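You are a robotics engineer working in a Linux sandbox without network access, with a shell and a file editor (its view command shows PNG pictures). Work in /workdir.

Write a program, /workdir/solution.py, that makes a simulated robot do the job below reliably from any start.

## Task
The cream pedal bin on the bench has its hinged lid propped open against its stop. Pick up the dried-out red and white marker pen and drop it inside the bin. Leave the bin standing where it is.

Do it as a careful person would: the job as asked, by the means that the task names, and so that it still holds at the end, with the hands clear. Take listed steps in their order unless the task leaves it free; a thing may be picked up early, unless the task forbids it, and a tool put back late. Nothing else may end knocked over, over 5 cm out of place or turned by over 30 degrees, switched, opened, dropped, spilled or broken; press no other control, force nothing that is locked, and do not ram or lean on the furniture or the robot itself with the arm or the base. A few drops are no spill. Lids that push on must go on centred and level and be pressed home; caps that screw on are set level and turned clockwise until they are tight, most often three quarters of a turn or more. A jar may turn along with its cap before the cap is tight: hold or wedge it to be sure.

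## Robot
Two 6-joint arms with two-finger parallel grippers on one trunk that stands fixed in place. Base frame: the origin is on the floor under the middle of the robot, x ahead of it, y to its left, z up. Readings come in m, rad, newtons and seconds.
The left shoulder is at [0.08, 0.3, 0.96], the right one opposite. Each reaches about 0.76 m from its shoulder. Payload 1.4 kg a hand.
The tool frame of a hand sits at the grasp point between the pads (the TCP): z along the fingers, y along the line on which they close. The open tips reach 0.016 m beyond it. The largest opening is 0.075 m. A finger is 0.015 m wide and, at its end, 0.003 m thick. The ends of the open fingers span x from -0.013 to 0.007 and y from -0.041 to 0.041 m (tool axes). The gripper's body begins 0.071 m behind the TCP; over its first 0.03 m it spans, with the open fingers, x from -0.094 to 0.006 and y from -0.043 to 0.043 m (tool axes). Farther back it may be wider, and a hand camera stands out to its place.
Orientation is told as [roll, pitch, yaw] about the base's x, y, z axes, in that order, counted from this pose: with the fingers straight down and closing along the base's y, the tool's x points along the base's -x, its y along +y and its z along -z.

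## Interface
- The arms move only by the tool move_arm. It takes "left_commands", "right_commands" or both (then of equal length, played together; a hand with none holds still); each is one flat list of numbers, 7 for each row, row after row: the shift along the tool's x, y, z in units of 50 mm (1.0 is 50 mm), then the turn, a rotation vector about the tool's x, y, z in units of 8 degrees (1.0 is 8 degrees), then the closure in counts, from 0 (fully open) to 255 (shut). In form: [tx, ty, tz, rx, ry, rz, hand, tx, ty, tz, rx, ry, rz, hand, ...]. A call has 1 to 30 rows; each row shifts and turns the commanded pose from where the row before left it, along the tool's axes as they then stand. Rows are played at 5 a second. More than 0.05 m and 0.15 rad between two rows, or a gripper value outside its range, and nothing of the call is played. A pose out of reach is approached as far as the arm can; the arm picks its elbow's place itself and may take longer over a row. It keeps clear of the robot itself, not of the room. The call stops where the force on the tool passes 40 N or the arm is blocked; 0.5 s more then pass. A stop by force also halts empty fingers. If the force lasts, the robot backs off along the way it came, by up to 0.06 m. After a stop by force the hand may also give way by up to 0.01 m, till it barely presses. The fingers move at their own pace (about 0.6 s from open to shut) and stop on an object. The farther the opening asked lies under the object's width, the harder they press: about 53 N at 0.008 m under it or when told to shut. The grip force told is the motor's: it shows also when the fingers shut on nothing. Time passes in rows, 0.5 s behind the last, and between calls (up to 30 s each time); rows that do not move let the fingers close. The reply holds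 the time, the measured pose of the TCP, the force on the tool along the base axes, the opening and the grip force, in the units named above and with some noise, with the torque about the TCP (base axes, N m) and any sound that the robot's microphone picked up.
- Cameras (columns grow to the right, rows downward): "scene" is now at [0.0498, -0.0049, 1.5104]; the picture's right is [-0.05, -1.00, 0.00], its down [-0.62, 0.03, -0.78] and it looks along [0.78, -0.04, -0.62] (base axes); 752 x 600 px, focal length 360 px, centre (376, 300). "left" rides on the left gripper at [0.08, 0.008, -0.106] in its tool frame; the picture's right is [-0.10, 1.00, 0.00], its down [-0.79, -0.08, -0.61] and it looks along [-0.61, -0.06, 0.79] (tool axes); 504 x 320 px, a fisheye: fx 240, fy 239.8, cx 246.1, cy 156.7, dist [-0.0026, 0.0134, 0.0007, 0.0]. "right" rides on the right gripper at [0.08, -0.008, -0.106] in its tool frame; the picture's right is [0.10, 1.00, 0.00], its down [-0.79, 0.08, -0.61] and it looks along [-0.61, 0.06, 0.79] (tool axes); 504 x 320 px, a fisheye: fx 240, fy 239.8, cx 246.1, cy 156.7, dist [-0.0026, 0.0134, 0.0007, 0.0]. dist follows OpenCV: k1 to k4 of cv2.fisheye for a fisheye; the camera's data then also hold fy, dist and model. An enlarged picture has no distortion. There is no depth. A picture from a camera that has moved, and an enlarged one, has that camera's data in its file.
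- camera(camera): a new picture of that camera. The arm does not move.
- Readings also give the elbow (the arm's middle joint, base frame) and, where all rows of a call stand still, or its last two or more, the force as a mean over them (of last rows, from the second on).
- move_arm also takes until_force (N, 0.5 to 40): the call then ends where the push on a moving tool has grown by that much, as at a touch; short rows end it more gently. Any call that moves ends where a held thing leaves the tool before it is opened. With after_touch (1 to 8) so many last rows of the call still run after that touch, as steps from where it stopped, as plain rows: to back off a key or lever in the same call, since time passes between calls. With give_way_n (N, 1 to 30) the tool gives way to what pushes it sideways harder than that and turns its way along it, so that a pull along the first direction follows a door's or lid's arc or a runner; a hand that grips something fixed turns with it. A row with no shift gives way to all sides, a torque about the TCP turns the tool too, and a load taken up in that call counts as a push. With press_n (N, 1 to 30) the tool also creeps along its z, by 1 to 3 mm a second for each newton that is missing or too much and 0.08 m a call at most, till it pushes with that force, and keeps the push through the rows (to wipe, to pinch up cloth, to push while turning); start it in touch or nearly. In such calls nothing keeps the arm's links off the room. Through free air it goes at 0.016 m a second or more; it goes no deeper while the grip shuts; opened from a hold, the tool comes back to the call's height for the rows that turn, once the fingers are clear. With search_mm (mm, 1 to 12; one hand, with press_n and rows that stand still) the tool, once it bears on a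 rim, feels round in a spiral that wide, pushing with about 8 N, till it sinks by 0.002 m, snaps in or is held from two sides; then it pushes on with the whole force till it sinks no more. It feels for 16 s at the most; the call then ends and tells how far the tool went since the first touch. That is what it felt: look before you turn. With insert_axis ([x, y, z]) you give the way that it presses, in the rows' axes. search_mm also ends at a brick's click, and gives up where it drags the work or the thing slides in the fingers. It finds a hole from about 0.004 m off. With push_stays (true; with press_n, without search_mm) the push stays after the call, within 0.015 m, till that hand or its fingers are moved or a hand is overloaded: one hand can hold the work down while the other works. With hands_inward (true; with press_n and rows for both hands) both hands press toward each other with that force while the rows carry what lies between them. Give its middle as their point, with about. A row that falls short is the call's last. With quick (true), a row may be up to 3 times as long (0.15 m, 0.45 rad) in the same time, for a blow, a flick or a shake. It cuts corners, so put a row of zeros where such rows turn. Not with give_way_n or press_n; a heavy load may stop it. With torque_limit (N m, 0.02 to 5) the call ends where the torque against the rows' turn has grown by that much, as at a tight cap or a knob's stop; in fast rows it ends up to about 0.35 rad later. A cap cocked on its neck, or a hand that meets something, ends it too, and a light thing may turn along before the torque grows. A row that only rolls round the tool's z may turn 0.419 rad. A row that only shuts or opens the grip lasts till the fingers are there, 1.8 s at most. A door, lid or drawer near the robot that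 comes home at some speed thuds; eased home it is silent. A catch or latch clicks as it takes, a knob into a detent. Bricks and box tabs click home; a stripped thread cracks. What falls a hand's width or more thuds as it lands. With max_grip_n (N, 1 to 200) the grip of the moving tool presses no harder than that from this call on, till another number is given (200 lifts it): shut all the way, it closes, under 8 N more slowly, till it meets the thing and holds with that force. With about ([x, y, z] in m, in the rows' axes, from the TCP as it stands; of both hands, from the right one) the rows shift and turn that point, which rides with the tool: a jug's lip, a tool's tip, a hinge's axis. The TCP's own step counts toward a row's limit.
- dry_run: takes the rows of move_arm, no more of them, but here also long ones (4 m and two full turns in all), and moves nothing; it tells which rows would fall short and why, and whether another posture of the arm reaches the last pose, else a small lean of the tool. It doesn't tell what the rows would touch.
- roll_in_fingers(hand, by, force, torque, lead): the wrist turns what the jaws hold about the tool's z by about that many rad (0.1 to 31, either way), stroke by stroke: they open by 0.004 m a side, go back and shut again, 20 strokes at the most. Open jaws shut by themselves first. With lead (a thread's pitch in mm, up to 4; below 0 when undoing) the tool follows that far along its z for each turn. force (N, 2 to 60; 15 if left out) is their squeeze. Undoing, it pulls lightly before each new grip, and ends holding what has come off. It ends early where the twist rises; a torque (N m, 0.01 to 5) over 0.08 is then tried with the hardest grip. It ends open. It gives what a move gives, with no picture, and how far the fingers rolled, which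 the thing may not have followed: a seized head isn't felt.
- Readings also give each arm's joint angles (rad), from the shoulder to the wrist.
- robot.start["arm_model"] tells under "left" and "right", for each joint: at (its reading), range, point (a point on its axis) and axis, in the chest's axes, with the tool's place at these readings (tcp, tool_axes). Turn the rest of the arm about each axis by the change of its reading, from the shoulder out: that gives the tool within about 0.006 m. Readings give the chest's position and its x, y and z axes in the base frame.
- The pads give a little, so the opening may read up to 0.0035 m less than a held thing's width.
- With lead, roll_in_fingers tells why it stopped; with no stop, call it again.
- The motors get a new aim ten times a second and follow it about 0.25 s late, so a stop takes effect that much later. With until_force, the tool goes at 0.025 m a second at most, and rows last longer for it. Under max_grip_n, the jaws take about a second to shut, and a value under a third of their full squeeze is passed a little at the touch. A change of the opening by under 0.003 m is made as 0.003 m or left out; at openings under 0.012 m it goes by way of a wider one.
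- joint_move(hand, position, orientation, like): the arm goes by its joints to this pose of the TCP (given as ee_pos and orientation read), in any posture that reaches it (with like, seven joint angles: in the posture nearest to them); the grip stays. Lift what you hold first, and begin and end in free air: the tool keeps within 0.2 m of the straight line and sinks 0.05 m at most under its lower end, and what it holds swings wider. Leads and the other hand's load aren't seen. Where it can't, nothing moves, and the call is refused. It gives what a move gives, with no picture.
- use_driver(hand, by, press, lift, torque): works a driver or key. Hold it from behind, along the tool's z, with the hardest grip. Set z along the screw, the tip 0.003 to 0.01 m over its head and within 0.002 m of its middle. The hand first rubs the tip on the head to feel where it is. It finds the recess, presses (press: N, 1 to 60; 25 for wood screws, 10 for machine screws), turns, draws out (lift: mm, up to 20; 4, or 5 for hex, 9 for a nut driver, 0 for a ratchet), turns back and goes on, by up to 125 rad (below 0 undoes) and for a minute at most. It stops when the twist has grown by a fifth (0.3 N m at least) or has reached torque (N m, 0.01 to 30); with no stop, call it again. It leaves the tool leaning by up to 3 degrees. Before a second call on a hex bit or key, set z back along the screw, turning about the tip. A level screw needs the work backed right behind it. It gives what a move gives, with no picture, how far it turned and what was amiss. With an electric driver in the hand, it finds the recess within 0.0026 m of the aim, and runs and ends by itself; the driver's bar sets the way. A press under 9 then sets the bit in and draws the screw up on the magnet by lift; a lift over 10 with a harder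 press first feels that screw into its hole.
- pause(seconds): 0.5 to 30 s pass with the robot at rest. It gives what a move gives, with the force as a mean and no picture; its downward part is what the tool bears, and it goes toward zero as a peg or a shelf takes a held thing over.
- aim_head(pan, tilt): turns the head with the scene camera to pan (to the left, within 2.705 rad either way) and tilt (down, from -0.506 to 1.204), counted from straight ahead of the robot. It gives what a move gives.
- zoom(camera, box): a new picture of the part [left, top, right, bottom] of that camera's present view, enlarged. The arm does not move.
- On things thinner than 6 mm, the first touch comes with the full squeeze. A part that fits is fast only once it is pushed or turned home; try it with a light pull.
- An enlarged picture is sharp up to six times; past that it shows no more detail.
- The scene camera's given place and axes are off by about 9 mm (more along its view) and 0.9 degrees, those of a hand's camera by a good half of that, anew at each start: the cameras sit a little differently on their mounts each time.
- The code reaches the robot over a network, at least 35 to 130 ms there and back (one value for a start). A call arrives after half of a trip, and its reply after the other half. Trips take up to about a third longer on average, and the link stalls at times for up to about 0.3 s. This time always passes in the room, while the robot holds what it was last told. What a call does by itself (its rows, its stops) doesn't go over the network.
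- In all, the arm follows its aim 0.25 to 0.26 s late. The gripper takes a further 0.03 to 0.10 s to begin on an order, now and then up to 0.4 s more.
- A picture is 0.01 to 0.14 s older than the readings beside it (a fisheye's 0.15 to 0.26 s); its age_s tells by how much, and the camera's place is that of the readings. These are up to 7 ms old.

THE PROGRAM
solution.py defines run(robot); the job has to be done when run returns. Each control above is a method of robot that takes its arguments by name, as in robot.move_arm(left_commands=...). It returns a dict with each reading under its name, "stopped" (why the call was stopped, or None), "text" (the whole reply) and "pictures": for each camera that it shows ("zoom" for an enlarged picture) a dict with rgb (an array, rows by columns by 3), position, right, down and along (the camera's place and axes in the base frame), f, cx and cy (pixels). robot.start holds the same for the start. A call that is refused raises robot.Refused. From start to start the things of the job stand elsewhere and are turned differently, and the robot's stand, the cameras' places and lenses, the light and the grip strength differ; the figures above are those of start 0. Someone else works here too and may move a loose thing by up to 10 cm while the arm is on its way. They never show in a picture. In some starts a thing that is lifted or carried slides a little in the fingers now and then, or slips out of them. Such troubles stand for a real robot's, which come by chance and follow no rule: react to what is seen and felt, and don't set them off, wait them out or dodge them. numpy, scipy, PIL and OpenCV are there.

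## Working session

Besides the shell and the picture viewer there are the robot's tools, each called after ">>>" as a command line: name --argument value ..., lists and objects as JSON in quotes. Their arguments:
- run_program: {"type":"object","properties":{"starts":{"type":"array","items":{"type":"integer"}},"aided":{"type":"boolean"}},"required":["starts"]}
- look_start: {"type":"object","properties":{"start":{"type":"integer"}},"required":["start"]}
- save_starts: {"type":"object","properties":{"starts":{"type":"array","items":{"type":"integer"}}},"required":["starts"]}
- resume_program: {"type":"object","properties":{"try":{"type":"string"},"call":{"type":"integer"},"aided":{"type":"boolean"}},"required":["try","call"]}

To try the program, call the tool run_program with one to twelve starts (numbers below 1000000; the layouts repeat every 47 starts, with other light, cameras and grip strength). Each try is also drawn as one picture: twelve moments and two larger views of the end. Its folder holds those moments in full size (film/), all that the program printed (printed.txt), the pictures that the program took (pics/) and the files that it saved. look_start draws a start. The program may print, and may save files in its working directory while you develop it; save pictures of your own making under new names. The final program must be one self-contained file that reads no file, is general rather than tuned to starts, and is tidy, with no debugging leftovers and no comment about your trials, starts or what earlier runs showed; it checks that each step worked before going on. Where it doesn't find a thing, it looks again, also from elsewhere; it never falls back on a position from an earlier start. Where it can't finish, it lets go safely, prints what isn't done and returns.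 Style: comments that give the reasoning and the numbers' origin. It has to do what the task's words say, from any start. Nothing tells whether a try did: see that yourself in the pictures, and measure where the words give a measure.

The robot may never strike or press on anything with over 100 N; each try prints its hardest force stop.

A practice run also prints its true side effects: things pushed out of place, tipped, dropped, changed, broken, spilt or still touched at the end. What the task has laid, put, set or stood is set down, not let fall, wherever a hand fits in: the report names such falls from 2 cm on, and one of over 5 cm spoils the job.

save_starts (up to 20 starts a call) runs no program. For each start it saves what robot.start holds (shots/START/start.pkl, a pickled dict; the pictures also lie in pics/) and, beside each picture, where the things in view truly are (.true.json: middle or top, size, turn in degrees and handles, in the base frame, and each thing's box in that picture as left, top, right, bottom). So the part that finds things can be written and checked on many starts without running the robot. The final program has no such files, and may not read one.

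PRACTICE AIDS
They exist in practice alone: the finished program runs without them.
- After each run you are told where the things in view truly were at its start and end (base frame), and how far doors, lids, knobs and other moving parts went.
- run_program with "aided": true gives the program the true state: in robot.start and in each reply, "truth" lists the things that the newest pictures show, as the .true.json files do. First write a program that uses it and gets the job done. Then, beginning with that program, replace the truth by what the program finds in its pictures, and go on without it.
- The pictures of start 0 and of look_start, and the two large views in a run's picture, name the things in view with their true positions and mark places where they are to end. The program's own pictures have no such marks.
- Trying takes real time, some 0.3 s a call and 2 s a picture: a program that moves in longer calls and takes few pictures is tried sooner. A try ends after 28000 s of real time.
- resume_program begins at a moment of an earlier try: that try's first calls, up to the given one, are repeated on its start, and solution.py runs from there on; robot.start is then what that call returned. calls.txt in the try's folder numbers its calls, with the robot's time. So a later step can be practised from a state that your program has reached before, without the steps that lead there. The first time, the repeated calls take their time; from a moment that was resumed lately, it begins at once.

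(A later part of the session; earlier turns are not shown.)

```bash
cd /workdir; sed -n 420,925p dev/src.py
```

```text
    """The hand with the pen in it."""
    middle, axis = held
    reach = (PEN_HALF - 0.006) * axis
    return np.vstack([hand_balls(opening), chain(middle - reach, middle + reach, PEN_RADIUS + 0.001, 7)])


class Arm:
    """One arm. Its ways are planned as postures q = [azimuth, shoulder, elbow, wrist pitch, yaw, roll], so that every
    row is in reach. Rows count from the commanded pose, which the readings trail, so that pose is kept in aim.
    """

    # Link lengths and joint ranges of robot.start["arm_model"]; the ranges are cut short of their stops and of the
    # straight elbow.
    SHOULDER, UPPER, FORE, WRIST = 0.02, 0.264, np.array([-0.06, 0, 0.245]), 0.074
    TO_TCP = np.array([0.044, 0, 0.1663])
    LOW = np.array([-1.6, -0.6, 0.38, -1.48, -1.45, -2.0])
    HIGH = np.array([1.6, 2.0, 2.9, 1.48, 1.45, 2.0])

    def __init__(self, robot, side):
        self.robot, self.side = robot, side
        self.outward = 1 if side == "left" else -1
        self.base = np.array([0.06, 0.3 * self.outward, 0.96])
        self.opening = MAX_OPENING
        self.reply = robot.start
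        self.aim = self.pose()
        self.adrift = False

    def forward(self, q):
        """The TCP, the tool's axes, and balls for the forearm and the wrist."""
        azimuth, shoulder, elbow, pitch, yaw, roll = np.moveaxis(q, -1, 0)
        at_elbow = self.base + self.SHOULDER * heading(azimuth) + self.UPPER * turn("ZY", azimuth, shoulder)[..., 2]
        at_wrist = at_elbow + turn("ZY", azimuth, shoulder + elbow) @ self.FORE
        link = turn("ZY", azimuth, shoulder + elbow + pitch)
        at_hand = at_wrist + self.WRIST * link[..., 2]
        axes = link @ turn("XZ", yaw, roll)
        links = [(at_wrist + (at_elbow - at_wrist) * part, 0.045) for part in (0, 0.25, 0.5, 0.75)]
        links += [(at_hand - out * link[..., 0], 0.04) for out in (0.04, 0.07)]
        links += [(at_wrist - 0.05 * link[..., 0], 0.04)]
        balls = np.stack([np.concatenate([p, np.full_like(p[..., :1], r)], -1) for p, r in links], -2)
        return at_hand + axes @ self.TO_TCP, axes, balls

    def inverse(self, tcp, axes):
        """The posture with the elbow up. A pose that is too far gives a straight elbow, which allows() rejects."""
        hand = tcp - axes @ self.TO_TCP - self.base
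        azimuth = bearing(hand)
        lean, yaw, roll = Rotation.from_matrix(turn("ZY", -azimuth, 0) @ axes).as_euler("YXZ").T
        lean = (lean + np.pi / 2) % (2 * np.pi) - np.pi / 2
        out = norm(hand[..., :2]) - self.SHOULDER - self.WRIST * np.sin(lean)
        up = hand[..., 2] - self.WRIST * np.cos(lean)
        fore = norm(self.FORE)
        cosine = (out ** 2 + up ** 2 - self.UPPER ** 2 - fore ** 2) / (2 * self.UPPER * fore)
        bend = np.arccos(np.clip(cosine, -1, 1))
        shoulder = np.arctan2(out, up) - np.arctan2(fore * np.sin(bend), self.UPPER + fore * np.cos(bend))
        elbow = bend - np.arctan2(self.FORE[0], self.FORE[2])
        return np.stack([azimuth, shoulder, elbow, lean - shoulder - elbow, yaw, roll], -1)

    def allows(self, q):
        return np.all((q > self.LOW) & (q < self.HIGH), -1)

    def balls(self, q, in_tool):
        """The balls of the links, and those given in the tool frame, at these postures."""
        tcp, axes, links = self.forward(q)
        points = tcp[..., None, :] + in_tool[:, :3] @ np.swapaxes(axes, -1, -2)
        radii = np.broadcast_to(in_tool[:, 3:], points.shape[:-1] + (1,))
        return np.concatenate([np.concatenate([points, radii], -1), links], -2)

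    def read(self, name):
        return np.array(self.reply[f"{self.side}_{name}"])

    def pose(self):
        """The TCP and the tool's axes as read; the orientation counts from axes along -x, y and -z."""
        return self.read("ee_pos"), Rotation.from_euler("xyz", self.read("orientation")).as_matrix() * [-1, 1, -1]

    def holds_pen(self):
        """The pads give, so the pen's 16 to 20 mm may read up to 3.5 mm less."""
        return self.opening == 0 and 0.011 < self.read("grip_width") < 0.024

    def look(self):
        return View(self.robot.camera(camera=self.side)["pictures"][self.side])

    def play(self, poses, openings=None):
        """Go through the poses, one row each, in move_arm's units. A stop, by force or by a lost load, is a Setback."""
        rows = []
        for k, (tcp, axes) in enumerate(poses):
            if openings is not None:
                self.opening = openings[k]
            before, frame = self.aim
            rows.append([*(frame.T @ (tcp - before) / 0.05),
                         *Rotation.from_matrix(frame.T @ axes).as_rotvec(degrees=True) / 8,
                         round(255 * (1 - self.opening / MAX_OPENING))])
            self.aim = tcp, axes
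        for first in range(0, len(rows), 30):
            commands = [float(value) for row in rows[first:first + 30] for value in row]
            self.reply = self.robot.move_arm(**{f"{self.side}_commands": commands})
            DBG.move(self)
            if self.reply["stopped"]:
                self.aim, self.adrift = self.pose(), True
                raise Setback(f"the arm was stopped ({self.reply['stopped']})")

    def follow(self, waypoints, step=0.03):
        """Go straight in joint space through the postures, by at most step and 0.13 rad a row. Two still rows at
        the end outlast the arm's lag and the age of a hand camera's picture.
        """
        poses, here = [], self.inverse(*self.aim)
        for there in waypoints:
            tcp, axes, _ = self.forward(np.linspace(here, there, 21))
            turns = Rotation.from_matrix(np.swapaxes(axes[:-1], 1, 2) @ axes[1:]).magnitude()
            count = int(np.ceil(20 * max(norm(np.diff(tcp, axis=0)).max() / step, turns.max() / 0.13, 0.01)))
            poses += zip(*self.forward(np.linspace(here, there, count + 1)[1:])[:2])
            here = there
        self.play(poses + [poses[-1]] * 2)

    def shift(self, by, step=0.02):
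        tcp, axes = self.aim
        count = max(1, int(np.ceil(norm(by) / step)))
        self.play([(tcp + by * min(k / count, 1), axes) for k in range(1, count + 3)])

    def let_go(self):
        """Open and wait: six rows cover the fingers' delay and way, and the pen's fall."""
        self.opening = OPENING
        self.play([self.aim] * 6)

    def realign(self):
        """After a stop the commanded pose is known only roughly. In free air, joint_move sets it outright."""
        if self.adrift:
            tcp, axes = self.aim
            orientation = Rotation.from_matrix(axes * [-1, 1, -1]).as_euler("xyz")
            DBG.note('  before realign', (self.pose()[0] - tcp) * 1e3)
            self.reply = self.robot.joint_move(hand=self.side, position=tcp.tolist(), orientation=orientation.tolist(),
                                               like=self.read("joint angles").tolist())
            DBG.note('  realign', (self.pose()[0] - tcp) * 1e3, self.reply['stopped'])
            self.adrift = False


# ---------------------------------------------------------------- planning

def route(arm, room, goal, in_tool, carrying=False):
    """Postures that lead to the goal by one point between, found by an ever narrower random search. The way is short
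    but tries to keep 0.045 clear of everything, which covers the errors of both the scene camera and the arm.
    """
    start = arm.inverse(*arm.aim)
    spread = np.array([0.2, 0.25, 0.35, 0.35, 0.2, 0.5])
    random = np.random.default_rng(0)
    parts = np.linspace(0, 1, 13)[1:, None, None]
    via = (start + goal) / 2
    for scale in (1, 0.5, 0.25):
        noise = (goal - start) * random.uniform(-0.5, 0.5, (150, 6)) + spread * random.normal(size=(150, 6))
        vias = np.clip(np.vstack([via, via + scale * noise]), arm.LOW, arm.HIGH)
        paths = np.concatenate([start + (vias - start) * parts, vias + (goal - vias) * parts]).reshape(-1, 6)
        balls = arm.balls(paths, in_tool)
        gap = np.minimum(room.clearance(balls), (balls[..., 2] - balls[..., 3]).min(-1) - BENCH_Z).reshape(24, -1)
        tcp = arm.forward(paths)[0].reshape(24, -1, 3)
        cost = (0.05 * (norm(vias - start) + norm(goal - vias)) + 0.5 * norm(np.diff(tcp, axis=0)).sum(0)
                + 400 * np.sum(np.maximum(0.045 - gap, 0) ** 2, 0))
        if carrying:  # well over the bench, a pen that slips can be picked up again
            cost += 10 * np.mean(np.maximum(room.edge + 0.12 - tcp[..., 0], 0), 0)
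        best = cost.argmin()
        via = vias[best]
    if gap[:, best].min() < 0.02: DBG.note('  route', 'gap', gap[:, best].min(), 'ends', gap[0, best], gap[-1, best])
    if gap[:, best].min() < min(0.005, gap[0, best], gap[-1, best]):
        raise Setback("there is no free way for the arm")
    return [via, goal]


def plan_grasp(arm, room, pen, tried, like=None):
    """The best grasp across the pen that is in reach and clear of things, unlike the postures tried and, when a
    grasp is only being corrected, like that one.

    Candidates differ in which end the camera is at (flip), the place on the pen (along), the hand's tilt in the pen's
    upright plane (pitch) and out of it (lean), and how far the jaws must turn the pen as they shut (skew). The best
    is upright and square, 0.03 from the middle toward the camera: that end later hangs down, and a short one lets the
    hand cross the rim low.
    """
    middle, axis = pen
    yaw = bearing(axis)
    flip, along, pitch, lean, skew = grid([0, np.pi], [-0.045, -0.03, -0.015, 0], np.radians(np.arange(-50, 41, 5)),
                                          np.radians(np.arange(-36, 37, 3)), np.radians(np.arange(-40, 41, 10)))
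    axes = turn("ZXY", yaw + flip + skew, lean, np.pi - pitch)
    grip = middle + along[:, None] * heading(yaw + flip)
    # The fingers reach past the pen's axis until a tip's lowest corner (3 mm thick, 10 mm off centre) is on the bench.
    depth = (PEN_RADIUS - (PEN_RADIUS + 0.003) * np.abs(axes[:, 2, 1]) - 0.01 * np.abs(axes[:, 2, 0])) / -axes[:, 2, 2]
    tcp = grip + (depth - TIP)[:, None] * axes[..., 2]
    q, q_hover = arm.inverse(tcp, axes), arm.inverse(tcp - HOVER * axes[..., 2], axes)

    # Each departure is scaled by how much of it is still harmless; a nearly straight elbow or a large roll costs too.
    cost = ((lean / 0.25) ** 2 + (pitch / 0.6) ** 2 + (skew / 0.25) ** 2 + (along / 0.03 + 1) ** 2 + (along < -0.04)
            + 2 * np.maximum(0.75 - q[:, 2], 0) + 0.1 * q[:, 5] ** 2)
    cost = DBG.bias(cost, along, pitch, lean, skew)
    for before in tried:
        cost += 3 * np.maximum(1 - norm(q - before) / 0.4, 0)
    if like is not None:
        cost += 2 * norm(q - like)
    fit = np.flatnonzero(arm.allows(q) & arm.allows(q_hover))
    if not len(fit):
        raise Setback("the pen is out of reach")
    fit = fit[np.argsort(cost[fit])[:8000]]

    # A gap of 0.04 is ample. The hover needs 0.01 more while only the scene camera has seen the place. The bench is
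    # known better than the things, so behind the fingers the hand may come 0.01 nearer to it.
    hand = hand_balls(OPENING)
    balls = arm.balls(q[fit], hand)
    behind = np.r_[hand[:, 2] < -0.05, np.ones(balls.shape[1] - len(hand), bool)]
    gap = np.min([room.clearance(balls), room.clearance(arm.balls((q[fit] + q_hover[fit]) / 2, hand)),
                  room.clearance(arm.balls(q_hover[fit], hand)) - (0.01 if like is None else 0),
                  (balls[:, behind, 2] - balls[:, behind, 3]).min(1) - BENCH_Z + 0.01], 0)
    if gap.max() < 0:
        raise Setback("there is no room for the hand at the pen")
    k = np.where(gap < 0, np.inf, cost[fit] + (np.maximum(0.04 - gap, 0) / 0.012) ** 2).argmin()
    best = fit[k]
    DBG.grasp(arm, like, along[best], np.degrees([pitch[best], lean[best], skew[best]]), gap[k])
    aligned = axes[best].T @ heading(yaw + skew[best])
    held = axes[best].T @ (grip[best] - tcp[best]) + along[best] * aligned * np.sign(aligned[0]), aligned
    return dict(q=q[best], hover=q_hover[best], tcp=tcp[best], axes=axes[best], held=held)


def plan_crossing(arm, room, held, headroom):
    """Two postures with the hand as level as the reach allows and the pen's lower end headroom above the rim: beside
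    the bin, and swung over its near side, where the camera is 0.195 from the axis and so sees the whole rim.
    """
    middle = room.bin + room.offset
    azimuth = bearing(middle - arm.base)
    ends = held[0] + np.outer([-PEN_HALF, PEN_HALF], held[1])
    for pitch in np.radians(np.arange(0, 41, 2.5)):
        axes = turn("ZY", azimuth, np.pi / 2 - pitch)
        tcp = middle - (0.195 + axes @ HAND_CAMERA @ heading(azimuth)) * heading(azimuth)
        tcp[2] = RIM_Z + headroom + max(-(ends @ axes[2]).min(), 0.035)
        over = arm.inverse(tcp, axes)
        if arm.allows(over):
            swing = arm.outward * (BIN_RADIUS + 0.095) / norm((tcp - arm.base)[:2])
            return over + [swing, 0, 0, 0, 0, 0], over
    raise Setback("the bin is out of reach")


def plan_drop(arm, room, held, leeway):
    """The posture to let go in: the pen 0.06 inside the mouth's edge and as low as can be, with the hand about leeway
    clear of the rim. The hand stays near level about its own axis, or the pen would lie on a finger as they open.
    """
    middle = room.bin + room.offset
    azimuth = bearing(middle - arm.base)
    short, height, pitch, roll = grid(np.arange(0.03, 0.101, 0.005), np.arange(0.03, 0.101, 0.005),
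                                      np.radians(np.arange(-10, 31, 2.5)), np.radians([-20, 0, 20]))
    axes = turn("ZYZ", azimuth, np.pi / 2 - pitch, roll)
    tcp = middle - short[:, None] * heading(azimuth) + (RIM_Z + height[:, None]) * UP
    q = arm.inverse(tcp, axes)
    fit = arm.allows(q)
    if not fit.any():
        raise Setback("the bin is out of reach")
    q, tcp, axes, roll = q[fit], tcp[fit], axes[fit], roll[fit]

    load, start = loaded_balls(held, OPENING), arm.inverse(*arm.aim)
    way = [start + part * (q - start) for part in (0.5, 0.75, 1)]
    gap = np.min([room.clearance(arm.balls(postures, load), hollow=True) for postures in way], 0)
    centre, axis = tcp + axes @ held[0], axes @ held[1]
    lower_end = centre - PEN_HALF * np.sign(axis[:, 2:]) * axis
    margin = MOUTH_RADIUS - np.maximum(norm((centre - middle)[:, :2]), norm((lower_end - middle)[:, :2]))
    above = centre[:, 2] - middle[2] - RIM_Z
    cost = ((np.maximum(0.06 - margin, 0) / 0.015) ** 2 + (np.maximum(leeway - gap, 0) / 0.008) ** 2
            + (roll / 0.6) ** 2 + (above / 0.1) ** 2 + (np.maximum(above - 0.09, 0) / 0.01) ** 2)
    k = cost.argmin()
    DBG.note('drop D', norm((middle - arm.base)[:2]).round(3), 'margin', margin[k].round(3), 'gap', gap[k].round(3), 'above', above[k].round(3), 'roll/pitch', np.degrees([roll[k], np.arcsin(axes[k, 2, 2])]))
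    if margin[k] < PEN_RADIUS + 0.005 or gap[k] < 0.005:
        raise Setback("the pen cannot be brought well over the bin's mouth")
    return q[k]


# ---------------------------------------------------------------- the job

class Job:
    # For the left arm: swung outward and raised, short of the bench and out of the scene camera's way.
    PARKED = np.array([0.8, 0.2, 1.5, 1.15, 0.0, 0.0])
    ATTEMPTS = 8
    # Heights of the pen's lower end over the rim, by the readings. The outstretched hand may truly be 0.04 lower, so
    # it crosses at the first, and comes down a step only while its camera is still too high to see the rim.
    HEADROOMS = (0.065, 0.045, 0.025, 0.005)

    def __init__(self, robot):
        self.robot = robot
        self.left, self.right = Arm(robot, "left"), Arm(robot, "right")
        self.arm = self.left
        self.unmoved = {self.left, self.right}
        self.scene = self.room = self.grasp = None
        self.way_out = None  # where the hand goes first when it leaves the pen or the bin
        self.tried = []
        self.over_bin = self.landed = False

    def park(self, arm):
        parked = self.PARKED * [arm.outward, 1, 1, 1, 1, 1]
        if arm in self.unmoved:  # the fingertips begin at about the height of the bench
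            self.unmoved.remove(arm)
            arm.shift(0.09 * UP)
        if self.room is None:
            arm.follow([parked])
        elif norm(arm.inverse(*arm.aim) - parked) > 0.01:
            arm.follow(route(arm, self.room, parked, hand_balls(arm.opening)))
        arm.realign()

    def back_out(self):
        goal, self.way_out = self.way_out, None
        if goal is not None:
            self.arm.follow([goal], step=0.015)

    def withdraw(self):
        """From any state to a parked, empty hand. A pen that is still held is laid back where it was taken from."""
        arm = self.arm
        if arm.opening < OPENING and not arm.holds_pen():
            arm.let_go()
        self.back_out()
        if arm.holds_pen():
            self.over_bin = False
            arm.follow(route(arm, self.room, self.grasp["hover"], loaded_balls(self.grasp["held"]), carrying=True))
            self.way_out = self.grasp["hover"]
            arm.shift(self.grasp["tcp"] - 0.005 * UP - arm.aim[0], step=0.006)
            arm.let_go()
            self.back_out()
        self.park(arm)

    def scene_view(self):
        return View(self.robot.camera(camera="scene")["pictures"]["scene"])

    def locate_bin(self):
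        """A view, the bin's axis in it and the camera's error; failing that, with both arms aside and the head turned."""
        pan, tilt = self.robot.start["head pan, tilt"]
        for glance in (None, 0.0, 0.4, -0.4):
            if glance is not None:
                self.park(self.right)
                self.robot.aim_head(pan=pan + glance, tilt=tilt)
            view = self.scene_view()
            found = find_bin(view)
            found = DBG.hide('bin', found)
            if found is not None:
                return view, *found
        raise Setback("the bin was not found")

    def survey(self):
        """Map the bench anew and return the pen, or None. A pen that points away shows only a speck of its far end,
        so the bench on either side of the bin is also looked at enlarged, 2.5 times.
        """
        view, middle, error = self.locate_bin()
        self.scene = view.nudged(error)
        pen = pen_from_scene(self.scene)
        size = np.array(view.grey.shape[::-1])
        for side in (0.25, -0.25):
            if pen is None:
                corner = np.clip(view.project(middle + [0, side, BENCH_Z]) - 0.2 * size, 0, 0.6 * size)
                box = np.r_[corner, corner + 0.4 * size].round().astype(int).tolist()
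                pen = pen_from_scene(View(self.robot.zoom(camera="scene", box=box)["pictures"]["zoom"]).nudged(error))
        pen = DBG.hide('pen', pen)
        pen and DBG.note('survey', DBG.err('pedal bin', middle), 'pen', pen[0][:2], DBG.err('marker pen', pen[0]))
        self.room = Room(self.scene, middle, pen)
        return pen

    def search(self):
        """Look for the pen from elsewhere: with the other arm out of the way, and with each hand's camera from above
        the bench's edge, straight ahead, toward the bin and away from it.
        """
        for arm in (self.left, self.right):
            if arm in self.unmoved:
                self.park(arm)
                pen = self.survey()
                if pen is not None:
                    return pen
            self.arm = arm
            for aside, facing in ((0.3, 0.0), (0.4, -0.7), (0.45, 0.5)):
                tcp = np.array([self.room.edge, self.room.bin[1] + aside * arm.outward, BENCH_Z + 0.17])
                lookout = arm.inverse(tcp, turn("ZY", facing * arm.outward, np.pi - 0.3))
                DBG.note('  lookout', lookout, arm.allows(lookout), self.room.clearance(arm.balls(lookout, hand_balls(MAX_OPENING))))
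                if arm.allows(lookout) and self.room.clearance(arm.balls(lookout, hand_balls(MAX_OPENING))) > 0.03:
                    arm.opening = MAX_OPENING
                    arm.follow(route(arm, self.room, lookout, hand_balls(MAX_OPENING)))
                    pen = pen_from_hand(arm.look(), arm.pose()[0])
                    pen and DBG.note('  seen', len(DBG.log) - 1, pen[0][:2], DBG.err('marker pen', pen[0]))
                    pen = DBG.hide('lookout', pen)
                    if pen is not None:
                        self.room = Room(self.scene, self.room.bin, pen)
                        return pen
            self.park(arm)
        return None

    def sight(self, pen, tolerance):
        """The pen as the hand camera sees it. If that is further off than errors explain, it has been moved."""
        view = self.arm.look()
        seen = pen_from_hand(view, self.arm.pose()[0]) or pen_from_cap(view, pen)
        if seen is None or norm(seen[0] - pen[0]) > tolerance or seen[1] @ pen[1] < np.cos(np.radians(16)):
            DBG.note('  sight', len(DBG.log) - 1, seen and seen[0][:2], 'moved', DBG.err('marker pen', pen[0]))
            raise Setback("the pen is no longer where it was seen")
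        return seen

    def feel_for_bench(self, expected):
        """Press down in small steps until the hand no longer follows: 0.01 of lag is a touch of some 5 N. The force
        reading is too full of friction to tell that. A touch a pen's thickness too high is not the bench.
        """
        arm = self.arm
        for _ in range(4):
            before = arm.pose()[0][2]
            arm.shift(-0.005 * UP)
            if arm.pose()[0][2] > max(before - 0.002, arm.aim[0][2] + 0.009):
                break
        DBG.note('  bench', _, ((arm.pose()[0][2] - expected) * 1e3).round(1), 'pressed', ((arm.pose()[0] - arm.aim[0]) * 1e3).round(0), 'F', arm.read('contact_force')[2])
        if arm.pose()[0][2] > expected + 1.5 * PEN_RADIUS:
            raise Setback("a fingertip came down on something")

    def check_grip(self):
        if not self.arm.holds_pen():
            raise Setback("the pen is not in the fingers")

    def pick(self, pen):
        room = self.room
        arm = self.left if pen[0][1] > room.bin[1] else self.right
        if arm is not self.arm:
            self.park(self.arm)
            self.arm = arm
            self.park(arm)
        grasp = plan_grasp(arm, room, pen, self.tried)
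        self.tried.append(grasp["q"])
        arm.opening = OPENING
        arm.follow(route(arm, room, grasp["hover"], hand_balls(MAX_OPENING)))

        # The scene camera and the arm are each up to 0.02 off, and by the same amount for the things round the pen.
        seen = self.sight(pen, tolerance=0.04)
        room.offset = seen[0] - pen[0]
        self.grasp = grasp = plan_grasp(arm, room, seen, self.tried[:-1], like=grasp["q"])
        # The arm's error changes with its posture, so the last look is from just over the pen.
        self.way_out = grasp["hover"]
        arm.follow([grasp["hover"], arm.inverse(grasp["tcp"] - 0.035 * grasp["axes"][:, 2], grasp["axes"])], step=0.015)
        grasp["tcp"] = grasp["tcp"] + self.sight(seen, tolerance=0.02)[0] - seen[0]

        # A leaning hand's lower finger touches early and rises as it shuts, so the hand sinks by that much meanwhile.
        sink = abs(grasp["axes"][2, 1]) * (OPENING / 2 - PEN_RADIUS)
        arm.shift(grasp["tcp"] + (sink - 0.005) * UP - arm.aim[0], step=0.008)
        self.feel_for_bench(grasp["tcp"][2] + sink)
        tcp, axes = arm.aim
        arm.play([(tcp - sink * min(k / 4, 1) * UP, axes) for k in range(1, 9)],
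                 openings=[*np.linspace(OPENING, 2 * PEN_RADIUS, 5)[1:], 0, 0, 0, 0])
        self.check_grip()
        self.back_out()
        self.check_grip()

    def deliver(self):
        arm, room, held = self.arm, self.room, self.grasp["held"]
        beside, _ = plan_crossing(arm, room, held, self.HEADROOMS[0])
        DBG.phase('carry')
        arm.follow(route(arm, room, beside, loaded_balls(held), carrying=True))
        self.check_grip()

        # The bin is light enough to be dragged without a stop by force, so it is crossed only on fresh looks: the
        # pen may have slid in the fingers, and someone may have moved the bin.
        held = pen_in_fingers(arm.look(), *arm.pose(), held)
        DBG.held(self, self.grasp["held"], held)
        found = find_bin(self.scene_view())
        if found is not None and norm(found[0] - room.bin) > 0.02:
            DBG.note('  bin again', found and ((found[0] - room.bin) * 1e3).round(0)[:2])
            room.bin = found[0]
        beside, over = plan_crossing(arm, room, held, self.HEADROOMS[0])
        DBG.phase('swing')
        arm.follow([beside, over], step=0.02)
        self.check_grip()
        self.way_out, self.over_bin = over, True

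        leeway = 0.045  # for the rim as the scene camera saw it; the hand's own view of it needs less
        for headroom in self.HEADROOMS:
            if headroom < self.HEADROOMS[0]:
                arm.follow([plan_crossing(arm, room, held, headroom)[1]], step=0.01)
            view = arm.look()
            held = pen_in_fingers(view, *arm.pose(), held)
            rim = rim_from_hand(view, room.bin + room.offset)
            if rim is not None: DBG.note('  rim', headroom, len(DBG.log) - 1, ((rim - room.bin - room.offset) * 1e3).round(0))
            if rim is not None and norm(rim - room.bin - room.offset) < 0.07:
                room, leeway = room.shifted(rim - room.bin), 0.032
                break
        DBG.phase('drop')
        arm.follow([plan_drop(arm, room, held, leeway)], step=0.01)
        self.check_grip()
        DBG.drop(self, held, room.bin + room.offset)
        arm.let_go()
        self.landed = "thud" in str(arm.reply.get("heard"))

    def run(self):
        """Returns None once the pen is in the bin, else why it is not.

        No camera can see the bin's bottom. The pen counts as inside when it left the hand over the mouth and is
        not on the bench; unless it was heard to land, the bench is searched with all cameras first.
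        """
        trouble = "it came down beside the bin"
        for attempt in range(self.ATTEMPTS + 1):
            try:
                self.withdraw()
                pen = self.survey()
                if pen is None and not self.landed:
                    pen = self.search()
                if pen is None:
                    return None if self.over_bin else "it is nowhere to be seen"
                self.over_bin = self.landed = False
                if attempt < self.ATTEMPTS:
                    self.pick(pen)
                    self.deliver()
            except (Setback, self.robot.Refused) as why:
                trouble = str(why)
                print(f"Starting afresh: {trouble}.")
        return trouble


def run(robot):
    robot = DBG.wrap(robot)
    trouble = Job(robot).run()
    DBG.save()
    print("The pen is in the bin." if trouble is None else f"Not done: the pen has not been put in the bin; {trouble}.")
```

```bash
cd /workdir; cat dev/dbg.py; cat dev/build.sh; cat dev/trace.py; ls; ls dev
```

```text
import pickle
class Dbg:
    """development logger and fault injector"""
    def __init__(s): s.log=[]; s.quiet=False; s.moves=False; s.hidden={}; s.target=None; s.fault=None; s.now=None; s.plan=None
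    def note(s,*a):
        if not s.quiet: print(*[np.round(x,4) if isinstance(x,(float,np.ndarray,np.floating)) else x for x in a])
    def move(s,arm):
        r=arm.reply; p,R=arm.pose()
        extra=[l for l in r['text'].split('\n') if not l.startswith(('left','right','chest','head','time'))]
        if extra and not r['stopped']: s.note('  ',r['time'],extra)
        if s.moves or r['stopped']: s.note('  t',r['time'],'pos',p,'err',((p-arm.aim[0])*1e3).round(1),Rotation.from_matrix(R@arm.aim[1].T).as_rotvec(degrees=True).round(1),'F',arm.read('contact_force'),'w',arm.read('grip_width'),r['stopped'] or '',extra or '')
    def phase(s,name): s.now=name
    def wrap(s,robot):
        class W:
            start=robot.start; Refused=robot.Refused
            def __getattr__(w,name):
                def f(**k):
                    if name=='move_arm' and s.fault and s.fault[0]==s.now:
                        _,kind,part=s.fault; s.fault=None; (key,c),=k.items(); n=max(1,int(len(c)//7*part)); c=c[:7*n]
                        if kind=='slip': c=c+[0]*6+[150]+[0]*6+[150]+([0]*6+[255])*3
                        print('  INJECT',kind,'row',n); r=robot.move_arm(**{key:c[-210:]}); r['stopped']='injected '+kind
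                    else: r=getattr(robot,name)(**k)
                    s.log.append((name,k,r)); return r
                return f
        s.log.append(('start',{},robot.start))
        s.rng=np.random.default_rng(int(abs(sum(robot.start['left_ee_pos'])+robot.start['head pan, tilt'][0])*1e4))
        if s.plan: s.plan(s)
        return W()
    def hide(s,name,x):
        if s.hidden.get(name,0)>0: s.hidden[name]-=1; s.note('  HIDE',name,x is not None); return None
        return x
    def bias(s,cost,along,*angles):
        if s.target is None: return cost
        return 0.2*cost+sum(((np.degrees(a)-t)/4)**2 for a,t in zip(angles,s.target) if t is not None)
    def grasp(s,arm,like,along,angles,gap):
        s.last=(along,*angles,gap)
        if like is not None or gap<0.02: s.note('grasp',arm.side,'along',along,'p/l/s',angles,'gap',gap.round(3))
    def true(s,name):
        for t in s.log[-1][2].get('truth') or []:
            if t['name']==name: return t
    def err(s,name,p):
        t=s.true(name); return t and ((p-t['centre'])[:2]*1e3).round(0)
    def held(s,job,held,seen):
        p,R=job.arm.pose(); t=s.true('marker pen')
        s.note('  held',(held[0]*1e3).round(0),'->',(seen[0][0]*1e3).round(0) if seen is not held else None,'w',job.arm.read('grip_width'),'true-read',t and ((t['centre']-p-R@seen[0])*1e3).round(0),'tilt',t and t['tilt'],round(np.degrees(np.arcsin(abs(R[2]@seen[1])))))
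    def drop(s,job,held,o):
        if not s.log[0][2].get('truth'): return
        job.arm.look(); t=s.true('marker pen'); b=s.true('pedal bin') or next(x for x in s.log[0][2]['truth'] if x['name']=='pedal bin')
        if b and t:
            p,R=job.arm.pose(); az=np.arctan2(*(o-job.arm.base)[1::-1])
            plan=p+R@held[0]-o; true=t['centre']-np.r_[b['centre'][:2],0]; Z=turn('ZY',-az,0)
            s.note('  DROP true r,z',norm(true[:2]).round(3),true[2],'true-est',(Z@(true-plan)*1e3).round(0))
    def save(s): pickle.dump(s.log,open('log.pkl','wb'))
DBG=Dbg()
np.set_printoptions(precision=4,suppress=True,linewidth=200)
# build.sh            : debug build;  build.sh 'python code' : debug build with a fault plan;  build.sh clean : final
cd /workdir
if [ "$1" = clean ]; then grep -v 'DBG' dev/src.py > solution.py
else cat dev/src.py dev/dbg.py > solution.py; [ -n "$1" ] && printf '%s\n' "$1" >> solution.py; fi
python -m py_compile solution.py
import pickle,sys
exec(open('dev/src.py').read()+open('dev/dbg.py').read())
for d in sys.argv[1:]:
    d,a,b=(d+':0:999').split(':')[:3]; print(d); pen=None
    for i,(n,k,r) in enumerate(pickle.load(open(f'runs/{d}/log.pkl','rb'))):
        t=[x for x in r.get('truth') or [] if x['name']=='marker pen']
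        if t: pen=t[0]
        if not int(a)<=i<=int(b): continue
        if n=='move_arm':
            p=np.array(r['left_ee_pos']); ax=heading(np.radians(pen['yaw'])); c=list(k.values())[0]
            print(i,'t',r['time'],'rows',len(c)//7,'g',c[-1],'pos',p,'rel',(np.array([ax,np.cross(UP,ax),UP])@(p-pen['centre'])*1e3).round(0),'w',r['left_grip_width'],r['left_grasp_force'],'F',r['left_contact_force'][2],r.get('heard') or '',(r['stopped'] or '')[:30])
        else: print(i,n,k.get('camera'),t and (t[0]['centre'],t[0]['yaw'],t[0]['tilt']))
__pycache__
dev
pics
runs
shots
solution.py
start0
build.sh
dbg.py
exp.py
hands.py
kin.py
lib.py
mc.npy
mc.py
moves.py
o.png
o2.png
old_core.py
old_main.py
scenes.pkl
scenes.py
sheet.py
sheet0.png
sheet12.png
sheet18.png
sheet24.png
sheet30.png
sheet6.png
src.py
t1.py
t10.py
t11.py
t2.py
t3.py
t4.py
t5.py
t6.py
t7.py
t8.py
t9.py
trace.py
vis0.py
vis1.py
z1.png
z2.png
z3.png
z4.png
```

```bash
cd /workdir; ls runs | tr '\n' ' '; echo; grep -l -i "stopped" runs/*/printed.txt | tr '\n' ' '; echo; grep -h -i "afresh" runs/*/printed.txt | sort | uniq -c; python dev/trace.py 020_start71:8:40 020_start73:0:25
```

```text
003_start31 004_start31 005_start31 005_start4 006_start31 006_start4 007_start31 007_start4 008_start0 008_start31 008_start4 009_start0 009_start4 010_start1 010_start142 010_start189 010_start48 010_start95 011_start95 012_start95 013_start95 014_start95 015_start10 015_start27 015_start31 015_start35 016_start18 016_start25 016_start27 016_start32 016_start5 016_start7 017_start2 017_start25 017_start3 017_start31 017_start6 017_start7 017_start8 018_start11 018_start12 018_start13 018_start14 018_start15 018_start16 018_start17 018_start19 018_start20 018_start21 018_start22 018_start9 019_start11 019_start23 019_start24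 019_start26 019_start28 019_start29 019_start30 019_start33 019_start34 020_start60 020_start61 020_start63 020_start69 020_start71 020_start73 020_start76 020_start81 
runs/003_start31/printed.txt runs/006_start4/printed.txt runs/020_start71/printed.txt runs/020_start73/printed.txt 
      1 Starting afresh: the arm was stopped (stopped in row 6 (left hand): the held thing left the tool; the commanded pose is now the measured one).
      2 Starting afresh: the arm was stopped (stopped in row 8 (left hand): the held thing left the tool; the commanded pose is now the measured one).
     18 Starting afresh: the pen is no longer where it was seen.
     14 Starting afresh: the pen is out of reach.
020_start71
8 camera left ([0.542, 0.205, 0.869], -157.0, 0)
9 t 15.2 rows 5 g 78.0 pos [0.5335 0.144  0.9266] rel [32. 53. 58.] w 0.0519 0.0 F -0.2  
10 t 20.0 rows 20 g 78.0 pos [0.3031 0.5507 1.0008] rel [  85. -412.  132.] w 0.0519 0.1 F 1.1  
11 camera scene ([0.542, 0.205, 0.869], -157.0, 0)
12 zoom scene ([0.542, 0.205, 0.869], -157.0, 0)
13 t 25.5 rows 19 g 78.0 pos [0.4835 0.1417 0.9375] rel [79. 35. 68.] w 0.0519 0.0 F -0.1  
14 camera left ([0.542, 0.205, 0.869], -157.0, 0)
15 t 28.0 rows 7 g 78.0 pos [0.4847 0.1626 0.9143] rel [69. 17. 45.] w 0.0519 0.1 F 0.9  
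16 camera left ([0.542, 0.205, 0.869], -157.0, 0)
17 t 30.3 rows 8 g 78.0 pos [0.5082 0.1836 0.8893] rel [39.  6. 20.] w 0.0519 0.0 F 0.3  
18 t 31.5 rows 3 g 78.0 pos [0.5106 0.1823 0.8866] rel [38.  9. 18.] w 0.0519 0.0 F 1.4  
19 t 32.7 rows 3 g 78.0 pos [0.5104 0.1822 0.8849] rel [38.  9. 16.] w 0.0518 0.0 F 4.2  
20 t 34.9 rows 8 g 255.0 pos [0.5129 0.1831 0.8802] rel [35.  7. 11.] w 0.0167 49.1 F 4.1  
21 t 37.2 rows 9 g 255.0 pos [0.4618 0.1518 0.9268] rel [53. 19. 58.] w 0.0 40.3 F 0.2  stopped in row 8 (left hand): 
22 t 39.5 rows 6 g 78.0 pos [0.4616 0.152  0.9268] rel [53. 19. 58.] w 0.0521 0.2 F -1.3  
23 t 44.0 rows 19 g 78.0 pos [0.3034 0.5512 1.0026] rel [  73. -410.  134.] w 0.0521 0.2 F -1.3  
24 joint_move None ([0.506, 0.187, 0.869], -161.0, 18)
25 camera scene ([0.506, 0.187, 0.869], -161.0, 18)
26 zoom scene ([0.506, 0.187, 0.869], -161.0, 18)
27 t 50.1 rows 19 g 78.0 pos [0.4306 0.1235 0.9357] rel [92. 35. 67.] w 0.0521 0.1 F -0.5  
28 camera left ([0.506, 0.187, 0.869], -161.0, 18)
29 t 54.9 rows 20 g 78.0 pos [0.3032 0.5507 1.004 ] rel [  73. -410.  135.] w 0.0521 0.0 F -2.7  
30 camera scene ([0.506, 0.187, 0.869], -161.0, 18)
31 zoom scene ([0.506, 0.187, 0.869], -161.0, 18)
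32 t 60.2 rows 19 g 78.0 pos [0.4277 0.1273 0.9359] rel [93. 31. 67.] w 0.0521 0.0 F -0.9  
33 camera left ([0.506, 0.187, 0.869], -161.0, 18)
34 t 64.9 rows 19 g 78.0 pos [0.3026 0.5509 0.9997] rel [  74. -410.  131.] w 0.0521 0.0 F -1.6  
35 camera scene ([0.506, 0.187, 0.869], -161.0, 18)
36 zoom scene ([0.506, 0.187, 0.869], -161.0, 18)
37 t 70.3 rows 19 g 78.0 pos [0.4776 0.1367 0.9379] rel [43. 38. 69.] w 0.0521 0.2 F -0.9  
38 camera left ([0.506, 0.187, 0.869], -161.0, 18)
39 t 73.6 rows 11 g 78.0 pos [0.4201 0.1407 0.9124] rel [96. 16. 43.] w 0.0521 0.1 F 1.3  
40 camera left ([0.506, 0.187, 0.869], -161.0, 18)
020_start73
0 start None ([0.565, 0.1, 0.869], 142.0, 0)
1 t 2.0 rows 7 g 0.0 pos [0.3947 0.2989 0.9716] rel [257. -52. 103.] w 0.0751 0.0 F -2.0  
2 t 5.1 rows 12 g 0.0 pos [0.3031 0.5529 1.0027] rel [ 485. -196.  134.] w 0.0751 0.1 F 0.8  
3 camera scene ([0.565, 0.1, 0.869], 142.0, 0)
4 t 10.4 rows 19 g 78.0 pos [0.4933 0.1641 0.9372] rel [96. -6. 68.] w 0.0522 0.1 F 0.0  
5 camera left ([0.565, 0.1, 0.869], 142.0, 0)
6 t 12.7 rows 6 g 78.0 pos [0.507  0.147  0.9048] rel [75. -1. 36.] w 0.0522 0.0 F -0.6  
7 camera left ([0.565, 0.1, 0.869], 142.0, 0)
8 t 15.2 rows 9 g 78.0 pos [0.5346 0.1219 0.875 ] rel [37.  1.  6.] w 0.0522 0.0 F 0.4  
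9 t 16.5 rows 3 g 78.0 pos [0.5359 0.1214 0.8718] rel [36.  1.  3.] w 0.0522 0.1 F 0.2  
10 t 17.7 rows 3 g 78.0 pos [0.5397 0.1204 0.871 ] rel [32. -0.  2.] w 0.0522 0.2 F 2.4  
11 t 19.0 rows 3 g 78.0 pos [0.5399 0.1206 0.8708] rel [32. -1.  2.] w 0.0522 0.1 F 5.2  
12 t 21.6 rows 8 g 255.0 pos [0.5422 0.1188 0.8707] rel [32. -1.  2.] w 0.0189 51.0 F 3.9  
13 t 23.7 rows 9 g 255.0 pos [0.5089 0.1483 0.9144] rel [47. -5. 45.] w 0.0 43.4 F 0.3  stopped in row 6 (left hand): 
14 t 25.9 rows 6 g 78.0 pos [0.5089 0.1483 0.9144] rel [47. -5. 45.] w 0.0518 0.1 F 1.5  
15 t 30.7 rows 20 g 78.0 pos [0.3039 0.5496 0.9975] rel [ 453. -202.  129.] w 0.0518 0.1 F -1.4  
16 joint_move None ([0.544, 0.116, 0.869], 143.0, 0)
17 camera scene ([0.544, 0.116, 0.869], 143.0, 0)
18 t 36.6 rows 18 g 78.0 pos [0.4594 0.1662 0.933 ] rel [98. 11. 64.] w 0.0518 0.1 F 0.8  
19 camera left ([0.544, 0.116, 0.869], 143.0, 0)
20 t 38.9 rows 6 g 78.0 pos [0.483  0.1501 0.9061] rel [69.  9. 37.] w 0.0518 0.0 F 0.1  
21 camera left ([0.544, 0.116, 0.869], 143.0, 0)
22 t 41.1 rows 7 g 78.0 pos [0.5069 0.1404 0.8799] rel [44.  3. 11.] w 0.0518 0.1 F 0.5  
23 t 42.4 rows 3 g 78.0 pos [0.509  0.1399 0.8791] rel [42.  2. 10.] w 0.0518 0.0 F 0.6  
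24 t 43.6 rows 3 g 78.0 pos [0.5119 0.1386 0.8771] rel [39.  1.  8.] w 0.0518 0.1 F 1.5  
25 t 44.9 rows 3 g 78.0 pos [0.511  0.1382 0.8717] rel [40.  2.  3.] w 0.0518 0.1 F 1.0  
```

```bash
cd /workdir; sh dev/build.sh; tail -3 solution.py
```

```text
    def save(s): pickle.dump(s.log,open('log.pkl','wb'))
DBG=Dbg()
np.set_printoptions(precision=4,suppress=True,linewidth=200)
```

>>> run_program --starts '[71,73]' --aided true

```text
start 71: the program ran to its end; ended at 97 s after 56 calls; force stops 0; side effects: none; picture: runs/021_start71/film.png
truly, at the start (base frame, m): marker pen middle [0.598, 0.191, 0.869], turned -156.0 degrees; pedal bin middle [0.621, -0.125, 1.032], turned -90.0 degrees; rubber stamp middle [0.581, 0.295, 0.899], turned -90.0 degrees; pedal middle [0.471, -0.125, 0.899], turned to -0.0 degrees (shut 0.0, open 6.0); cash drawer middle [0.617, 0.12, 0.749], slid to 0.0 (shut 0.0, open 0.27); butter cracker box middle [0.778, 0.357, 0.966], turned 84.0 degrees; chicken cracker box middle [0.774, 0.155, 0.927], turned 95.0 degrees; left bench cupboard door middle [0.499, -0.341, 0.486], turned to 0.0 degrees (shut 0.0, open 108.0); flap middle [0.774, 0.155, 0.994], turned to -0.0 degrees (shut 0.0, open 170.0); flap middle [0.778, 0.357, 1.072], turned to -0.0 degrees (shut 0.0, open 170.0); stock card middle [0.825, -0.36, 0.86], turned -93.0 degrees
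truly, at the end (base frame, m): marker pen middle [0.625, -0.15, 0.894], turned 135.0 degrees; pedal bin middle [0.621, -0.125, 1.032], turned -90.0 degrees; pedal middle [0.471, -0.125, 0.899], turned to -0.0 degrees (shut 0.0, open 6.0); rubber stamp middle [0.581, 0.295, 0.899], turned -90.0 degrees; left bench cupboard door middle [0.499, -0.341, 0.486], turned to 0.0 degrees (shut 0.0, open 108.0); stock card middle [0.825, -0.36, 0.86], turned -93.0 degrees
truly, parts that move: pedal turns from 0 (shut) to 6 (open) degrees: -0 at the start, -0 to -0 on the way, -0 at the end; cash drawer slides from 0 (shut) to 270 (open) mm: 0 at the start, 0 to 0 on the way, 0 at the end; left bench cupboard door turns from 0 (shut) to 108 (open) degrees: 0 at the start, 0 to 0 on the way, 0 at the end; flap turns from 0 (shut) to 170 (open) degrees: -0 at the start, -0 to -0 on the way, -0 at the end; flap turns from 0 (shut) to 170 (open) degrees: -0 at the start, -0 to -0 on the way, -0 at the end; flap turns from 0 (shut) to 170 (open) degrees: -0 at the start, -0 to -0 on the way, -0 at the end; void key slides from 0 (shut) to 3 (open) mm: -0 at the start, -0 to -0 on the way, -0 at the end; no sale key slides from 0 (shut) to 3 (open) mm: -0 at the start, -0 to -0 on the way, -0 at the end
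survey [ 12. -19.] pen [0.623  0.1725] [ 25. -18.]
grasp left along -0.03 p/l/s [25.  6.  0.] gap 0.038
  bench 1 0.0 pressed [ 2. -1. 15.] F 6.6
  t 22.3 pos [0.5441 0.1536 0.9131] err [ 11.    8.6 -34.4] [-0.2  0.8 -0.1] F [ 0.5 -0.4  0.1] w 0.0 stopped in row 5 (left hand): the held thing left the tool; the commanded pose is now the measured one ['stopped in row 5 (left hand): the held thing left the tool; the commanded pose is now the measured one']
Starting afresh: the arm was stopped (stopped in row 5 (left hand): the held thing left the tool; the commanded pose is now the measured one).
  before realign [ 3.3    -0.0288 -0.2653]
  realign [ 1.     -0.3288 -1.5653] None
survey [ 12. -19.] pen [0.6162 0.1649] [ 24. -18.]
grasp left along -0.03 p/l/s [30.  3.  0.] gap 0.042
  bench 0 0.3 pressed [ 1. -2. 10.] F 4.4
  t 46.8 pos [0.5196 0.1394 0.9315] err [  1.2   2.3 -12.8] [ 0.3  1.3 -0.1] F [-0.4  0.6 -0.2] w 0.0 stopped in row 6 (left hand): the held thing left the tool; the commanded pose is now the measured one ['stopped in row 6 (left hand): the held thing left the tool; the commanded pose is now the measured one']
Starting afresh: the arm was stopped (stopped in row 6 (left hand): the held thing left the tool; the commanded pose is now the measured one).
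  before realign [ 3.4    -1.4288 -1.6653]
  realign [ 1.7    -0.0288 -1.4653] None
survey [ 12. -19.] pen [0.5917 0.1558] [ 24. -18.]
grasp left along -0.03 p/l/s [ 10.  -6. -10.] gap 0.036
  bench 1 -0.0 pressed [ 2. -1. 15.] F 7.5
  held [-30.   0.  15.] -> -33.0 w 0.0167 true-read [  2.  -4. -11.] tilt 85 82
  rim 0.045 47 [10. 13.  2.]
drop D 0.696 margin 0.058 gap 0.03 above 0.076 roll/pitch [ 0.  -2.5]
  DROP true r,z 0.048 1.269 true-est [ -5.  -6. -19.]
   87.2 ['heard: thud']
The pen is in the bin.

start 73: the program ran to its end; ended at 77 s after 44 calls; force stops 0; side effects: none; picture: runs/021_start73/film.png
truly, at the start (base frame, m): marker pen middle [0.565, 0.1, 0.869], turned 142.0 degrees; pedal bin middle [0.623, -0.13, 1.032], turned -89.0 degrees; pedal middle [0.473, -0.132, 0.899], turned to -0.0 degrees (shut 0.0, open 6.0); rubber stamp middle [0.631, 0.295, 0.899], turned -90.0 degrees; cash drawer middle [0.667, 0.12, 0.749], slid to 0.0 (shut 0.0, open 0.27); left bench cupboard door middle [0.549, -0.341, 0.486], turned to 0.0 degrees (shut 0.0, open 108.0); butter cracker box middle [0.828, 0.357, 0.966], turned 84.0 degrees
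truly, at the end (base frame, m): marker pen middle [0.657, -0.155, 0.893], turned 144.0 degrees; pedal bin middle [0.623, -0.13, 1.032], turned -89.0 degrees; pedal middle [0.473, -0.132, 0.899], turned to -0.0 degrees (shut 0.0, open 6.0); left bench cupboard door middle [0.549, -0.341, 0.486], turned to 0.0 degrees (shut 0.0, open 108.0); rubber stamp middle [0.631, 0.295, 0.899], turned -90.0 degrees
truly, parts that move: pedal turns from 0 (shut) to 6 (open) degrees: -0 at the start, -0 to -0 on the way, -0 at the end; cash drawer slides from 0 (shut) to 270 (open) mm: 0 at the start, 0 to 0 on the way, 0 at the end; left bench cupboard door turns from 0 (shut) to 108 (open) degrees: 0 at the start, 0 to 0 on the way, 0 at the end; flap turns from 0 (shut) to 170 (open) degrees: -0 at the start, -0 to -0 on the way, -0 at the end; flap turns from 0 (shut) to 170 (open) degrees: -0 at the start, -0 to -0 on the way, -0 at the end; flap turns from 0 (shut) to 170 (open) degrees: -0 at the start, -0 to -0 on the way, -0 at the end; ink pad lid turns from 0 (shut) to 180 (open) degrees: -0 at the start, -0 to -0 on the way, -0 at the end; pedal bin lid turns from 0 (shut) to 94 (open) degrees: 94 at the start, 94 to 94 on the way, 94 at the end
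survey [-4. 13.] pen [0.5634 0.1099] [-2. 10.]
grasp left along -0.03 p/l/s [15.  0.  0.] gap 0.053
  bench 2 -2.7 pressed [ 1.  1. 17.] F 6.8
  t 24.3 pos [0.5226 0.1306 0.9418] err [-2.1 -3.8 -8.7] [-0.3  1.2 -0.2] F [-0.6 -0.7  0.1] w 0.0 stopped in row 8 (left hand): the held thing left the tool; the commanded pose is now the measured one ['stopped in row 8 (left hand): the held thing left the tool; the commanded pose is now the measured one']
Starting afresh: the arm was stopped (stopped in row 8 (left hand): the held thing left the tool; the commanded pose is now the measured one).
  before realign [-1.1    -0.3288 -2.4653]
  realign [-0.7    -0.6288 -2.4653] None
survey [-4. 13.] pen [0.5447 0.116 ] [-2. 10.]
grasp left along -0.03 p/l/s [20.  0.  0.] gap 0.073
  bench 1 -4.2 pressed [ 2. -1. 11.] F 4.7
  held [-28.   0.  20.] -> -34.0 w 0.0192 true-read [-11.   1.   6.] tilt 73 74
  rim 0.025 35 [ 19.  -2. -10.]
drop D 0.719 margin 0.053 gap 0.032 above 0.074 roll/pitch [0. 0.]
  DROP true r,z 0.039 1.275 true-est [ 1.  1. -7.]
   66.2 ['heard: thud']
The pen is in the bin.
```

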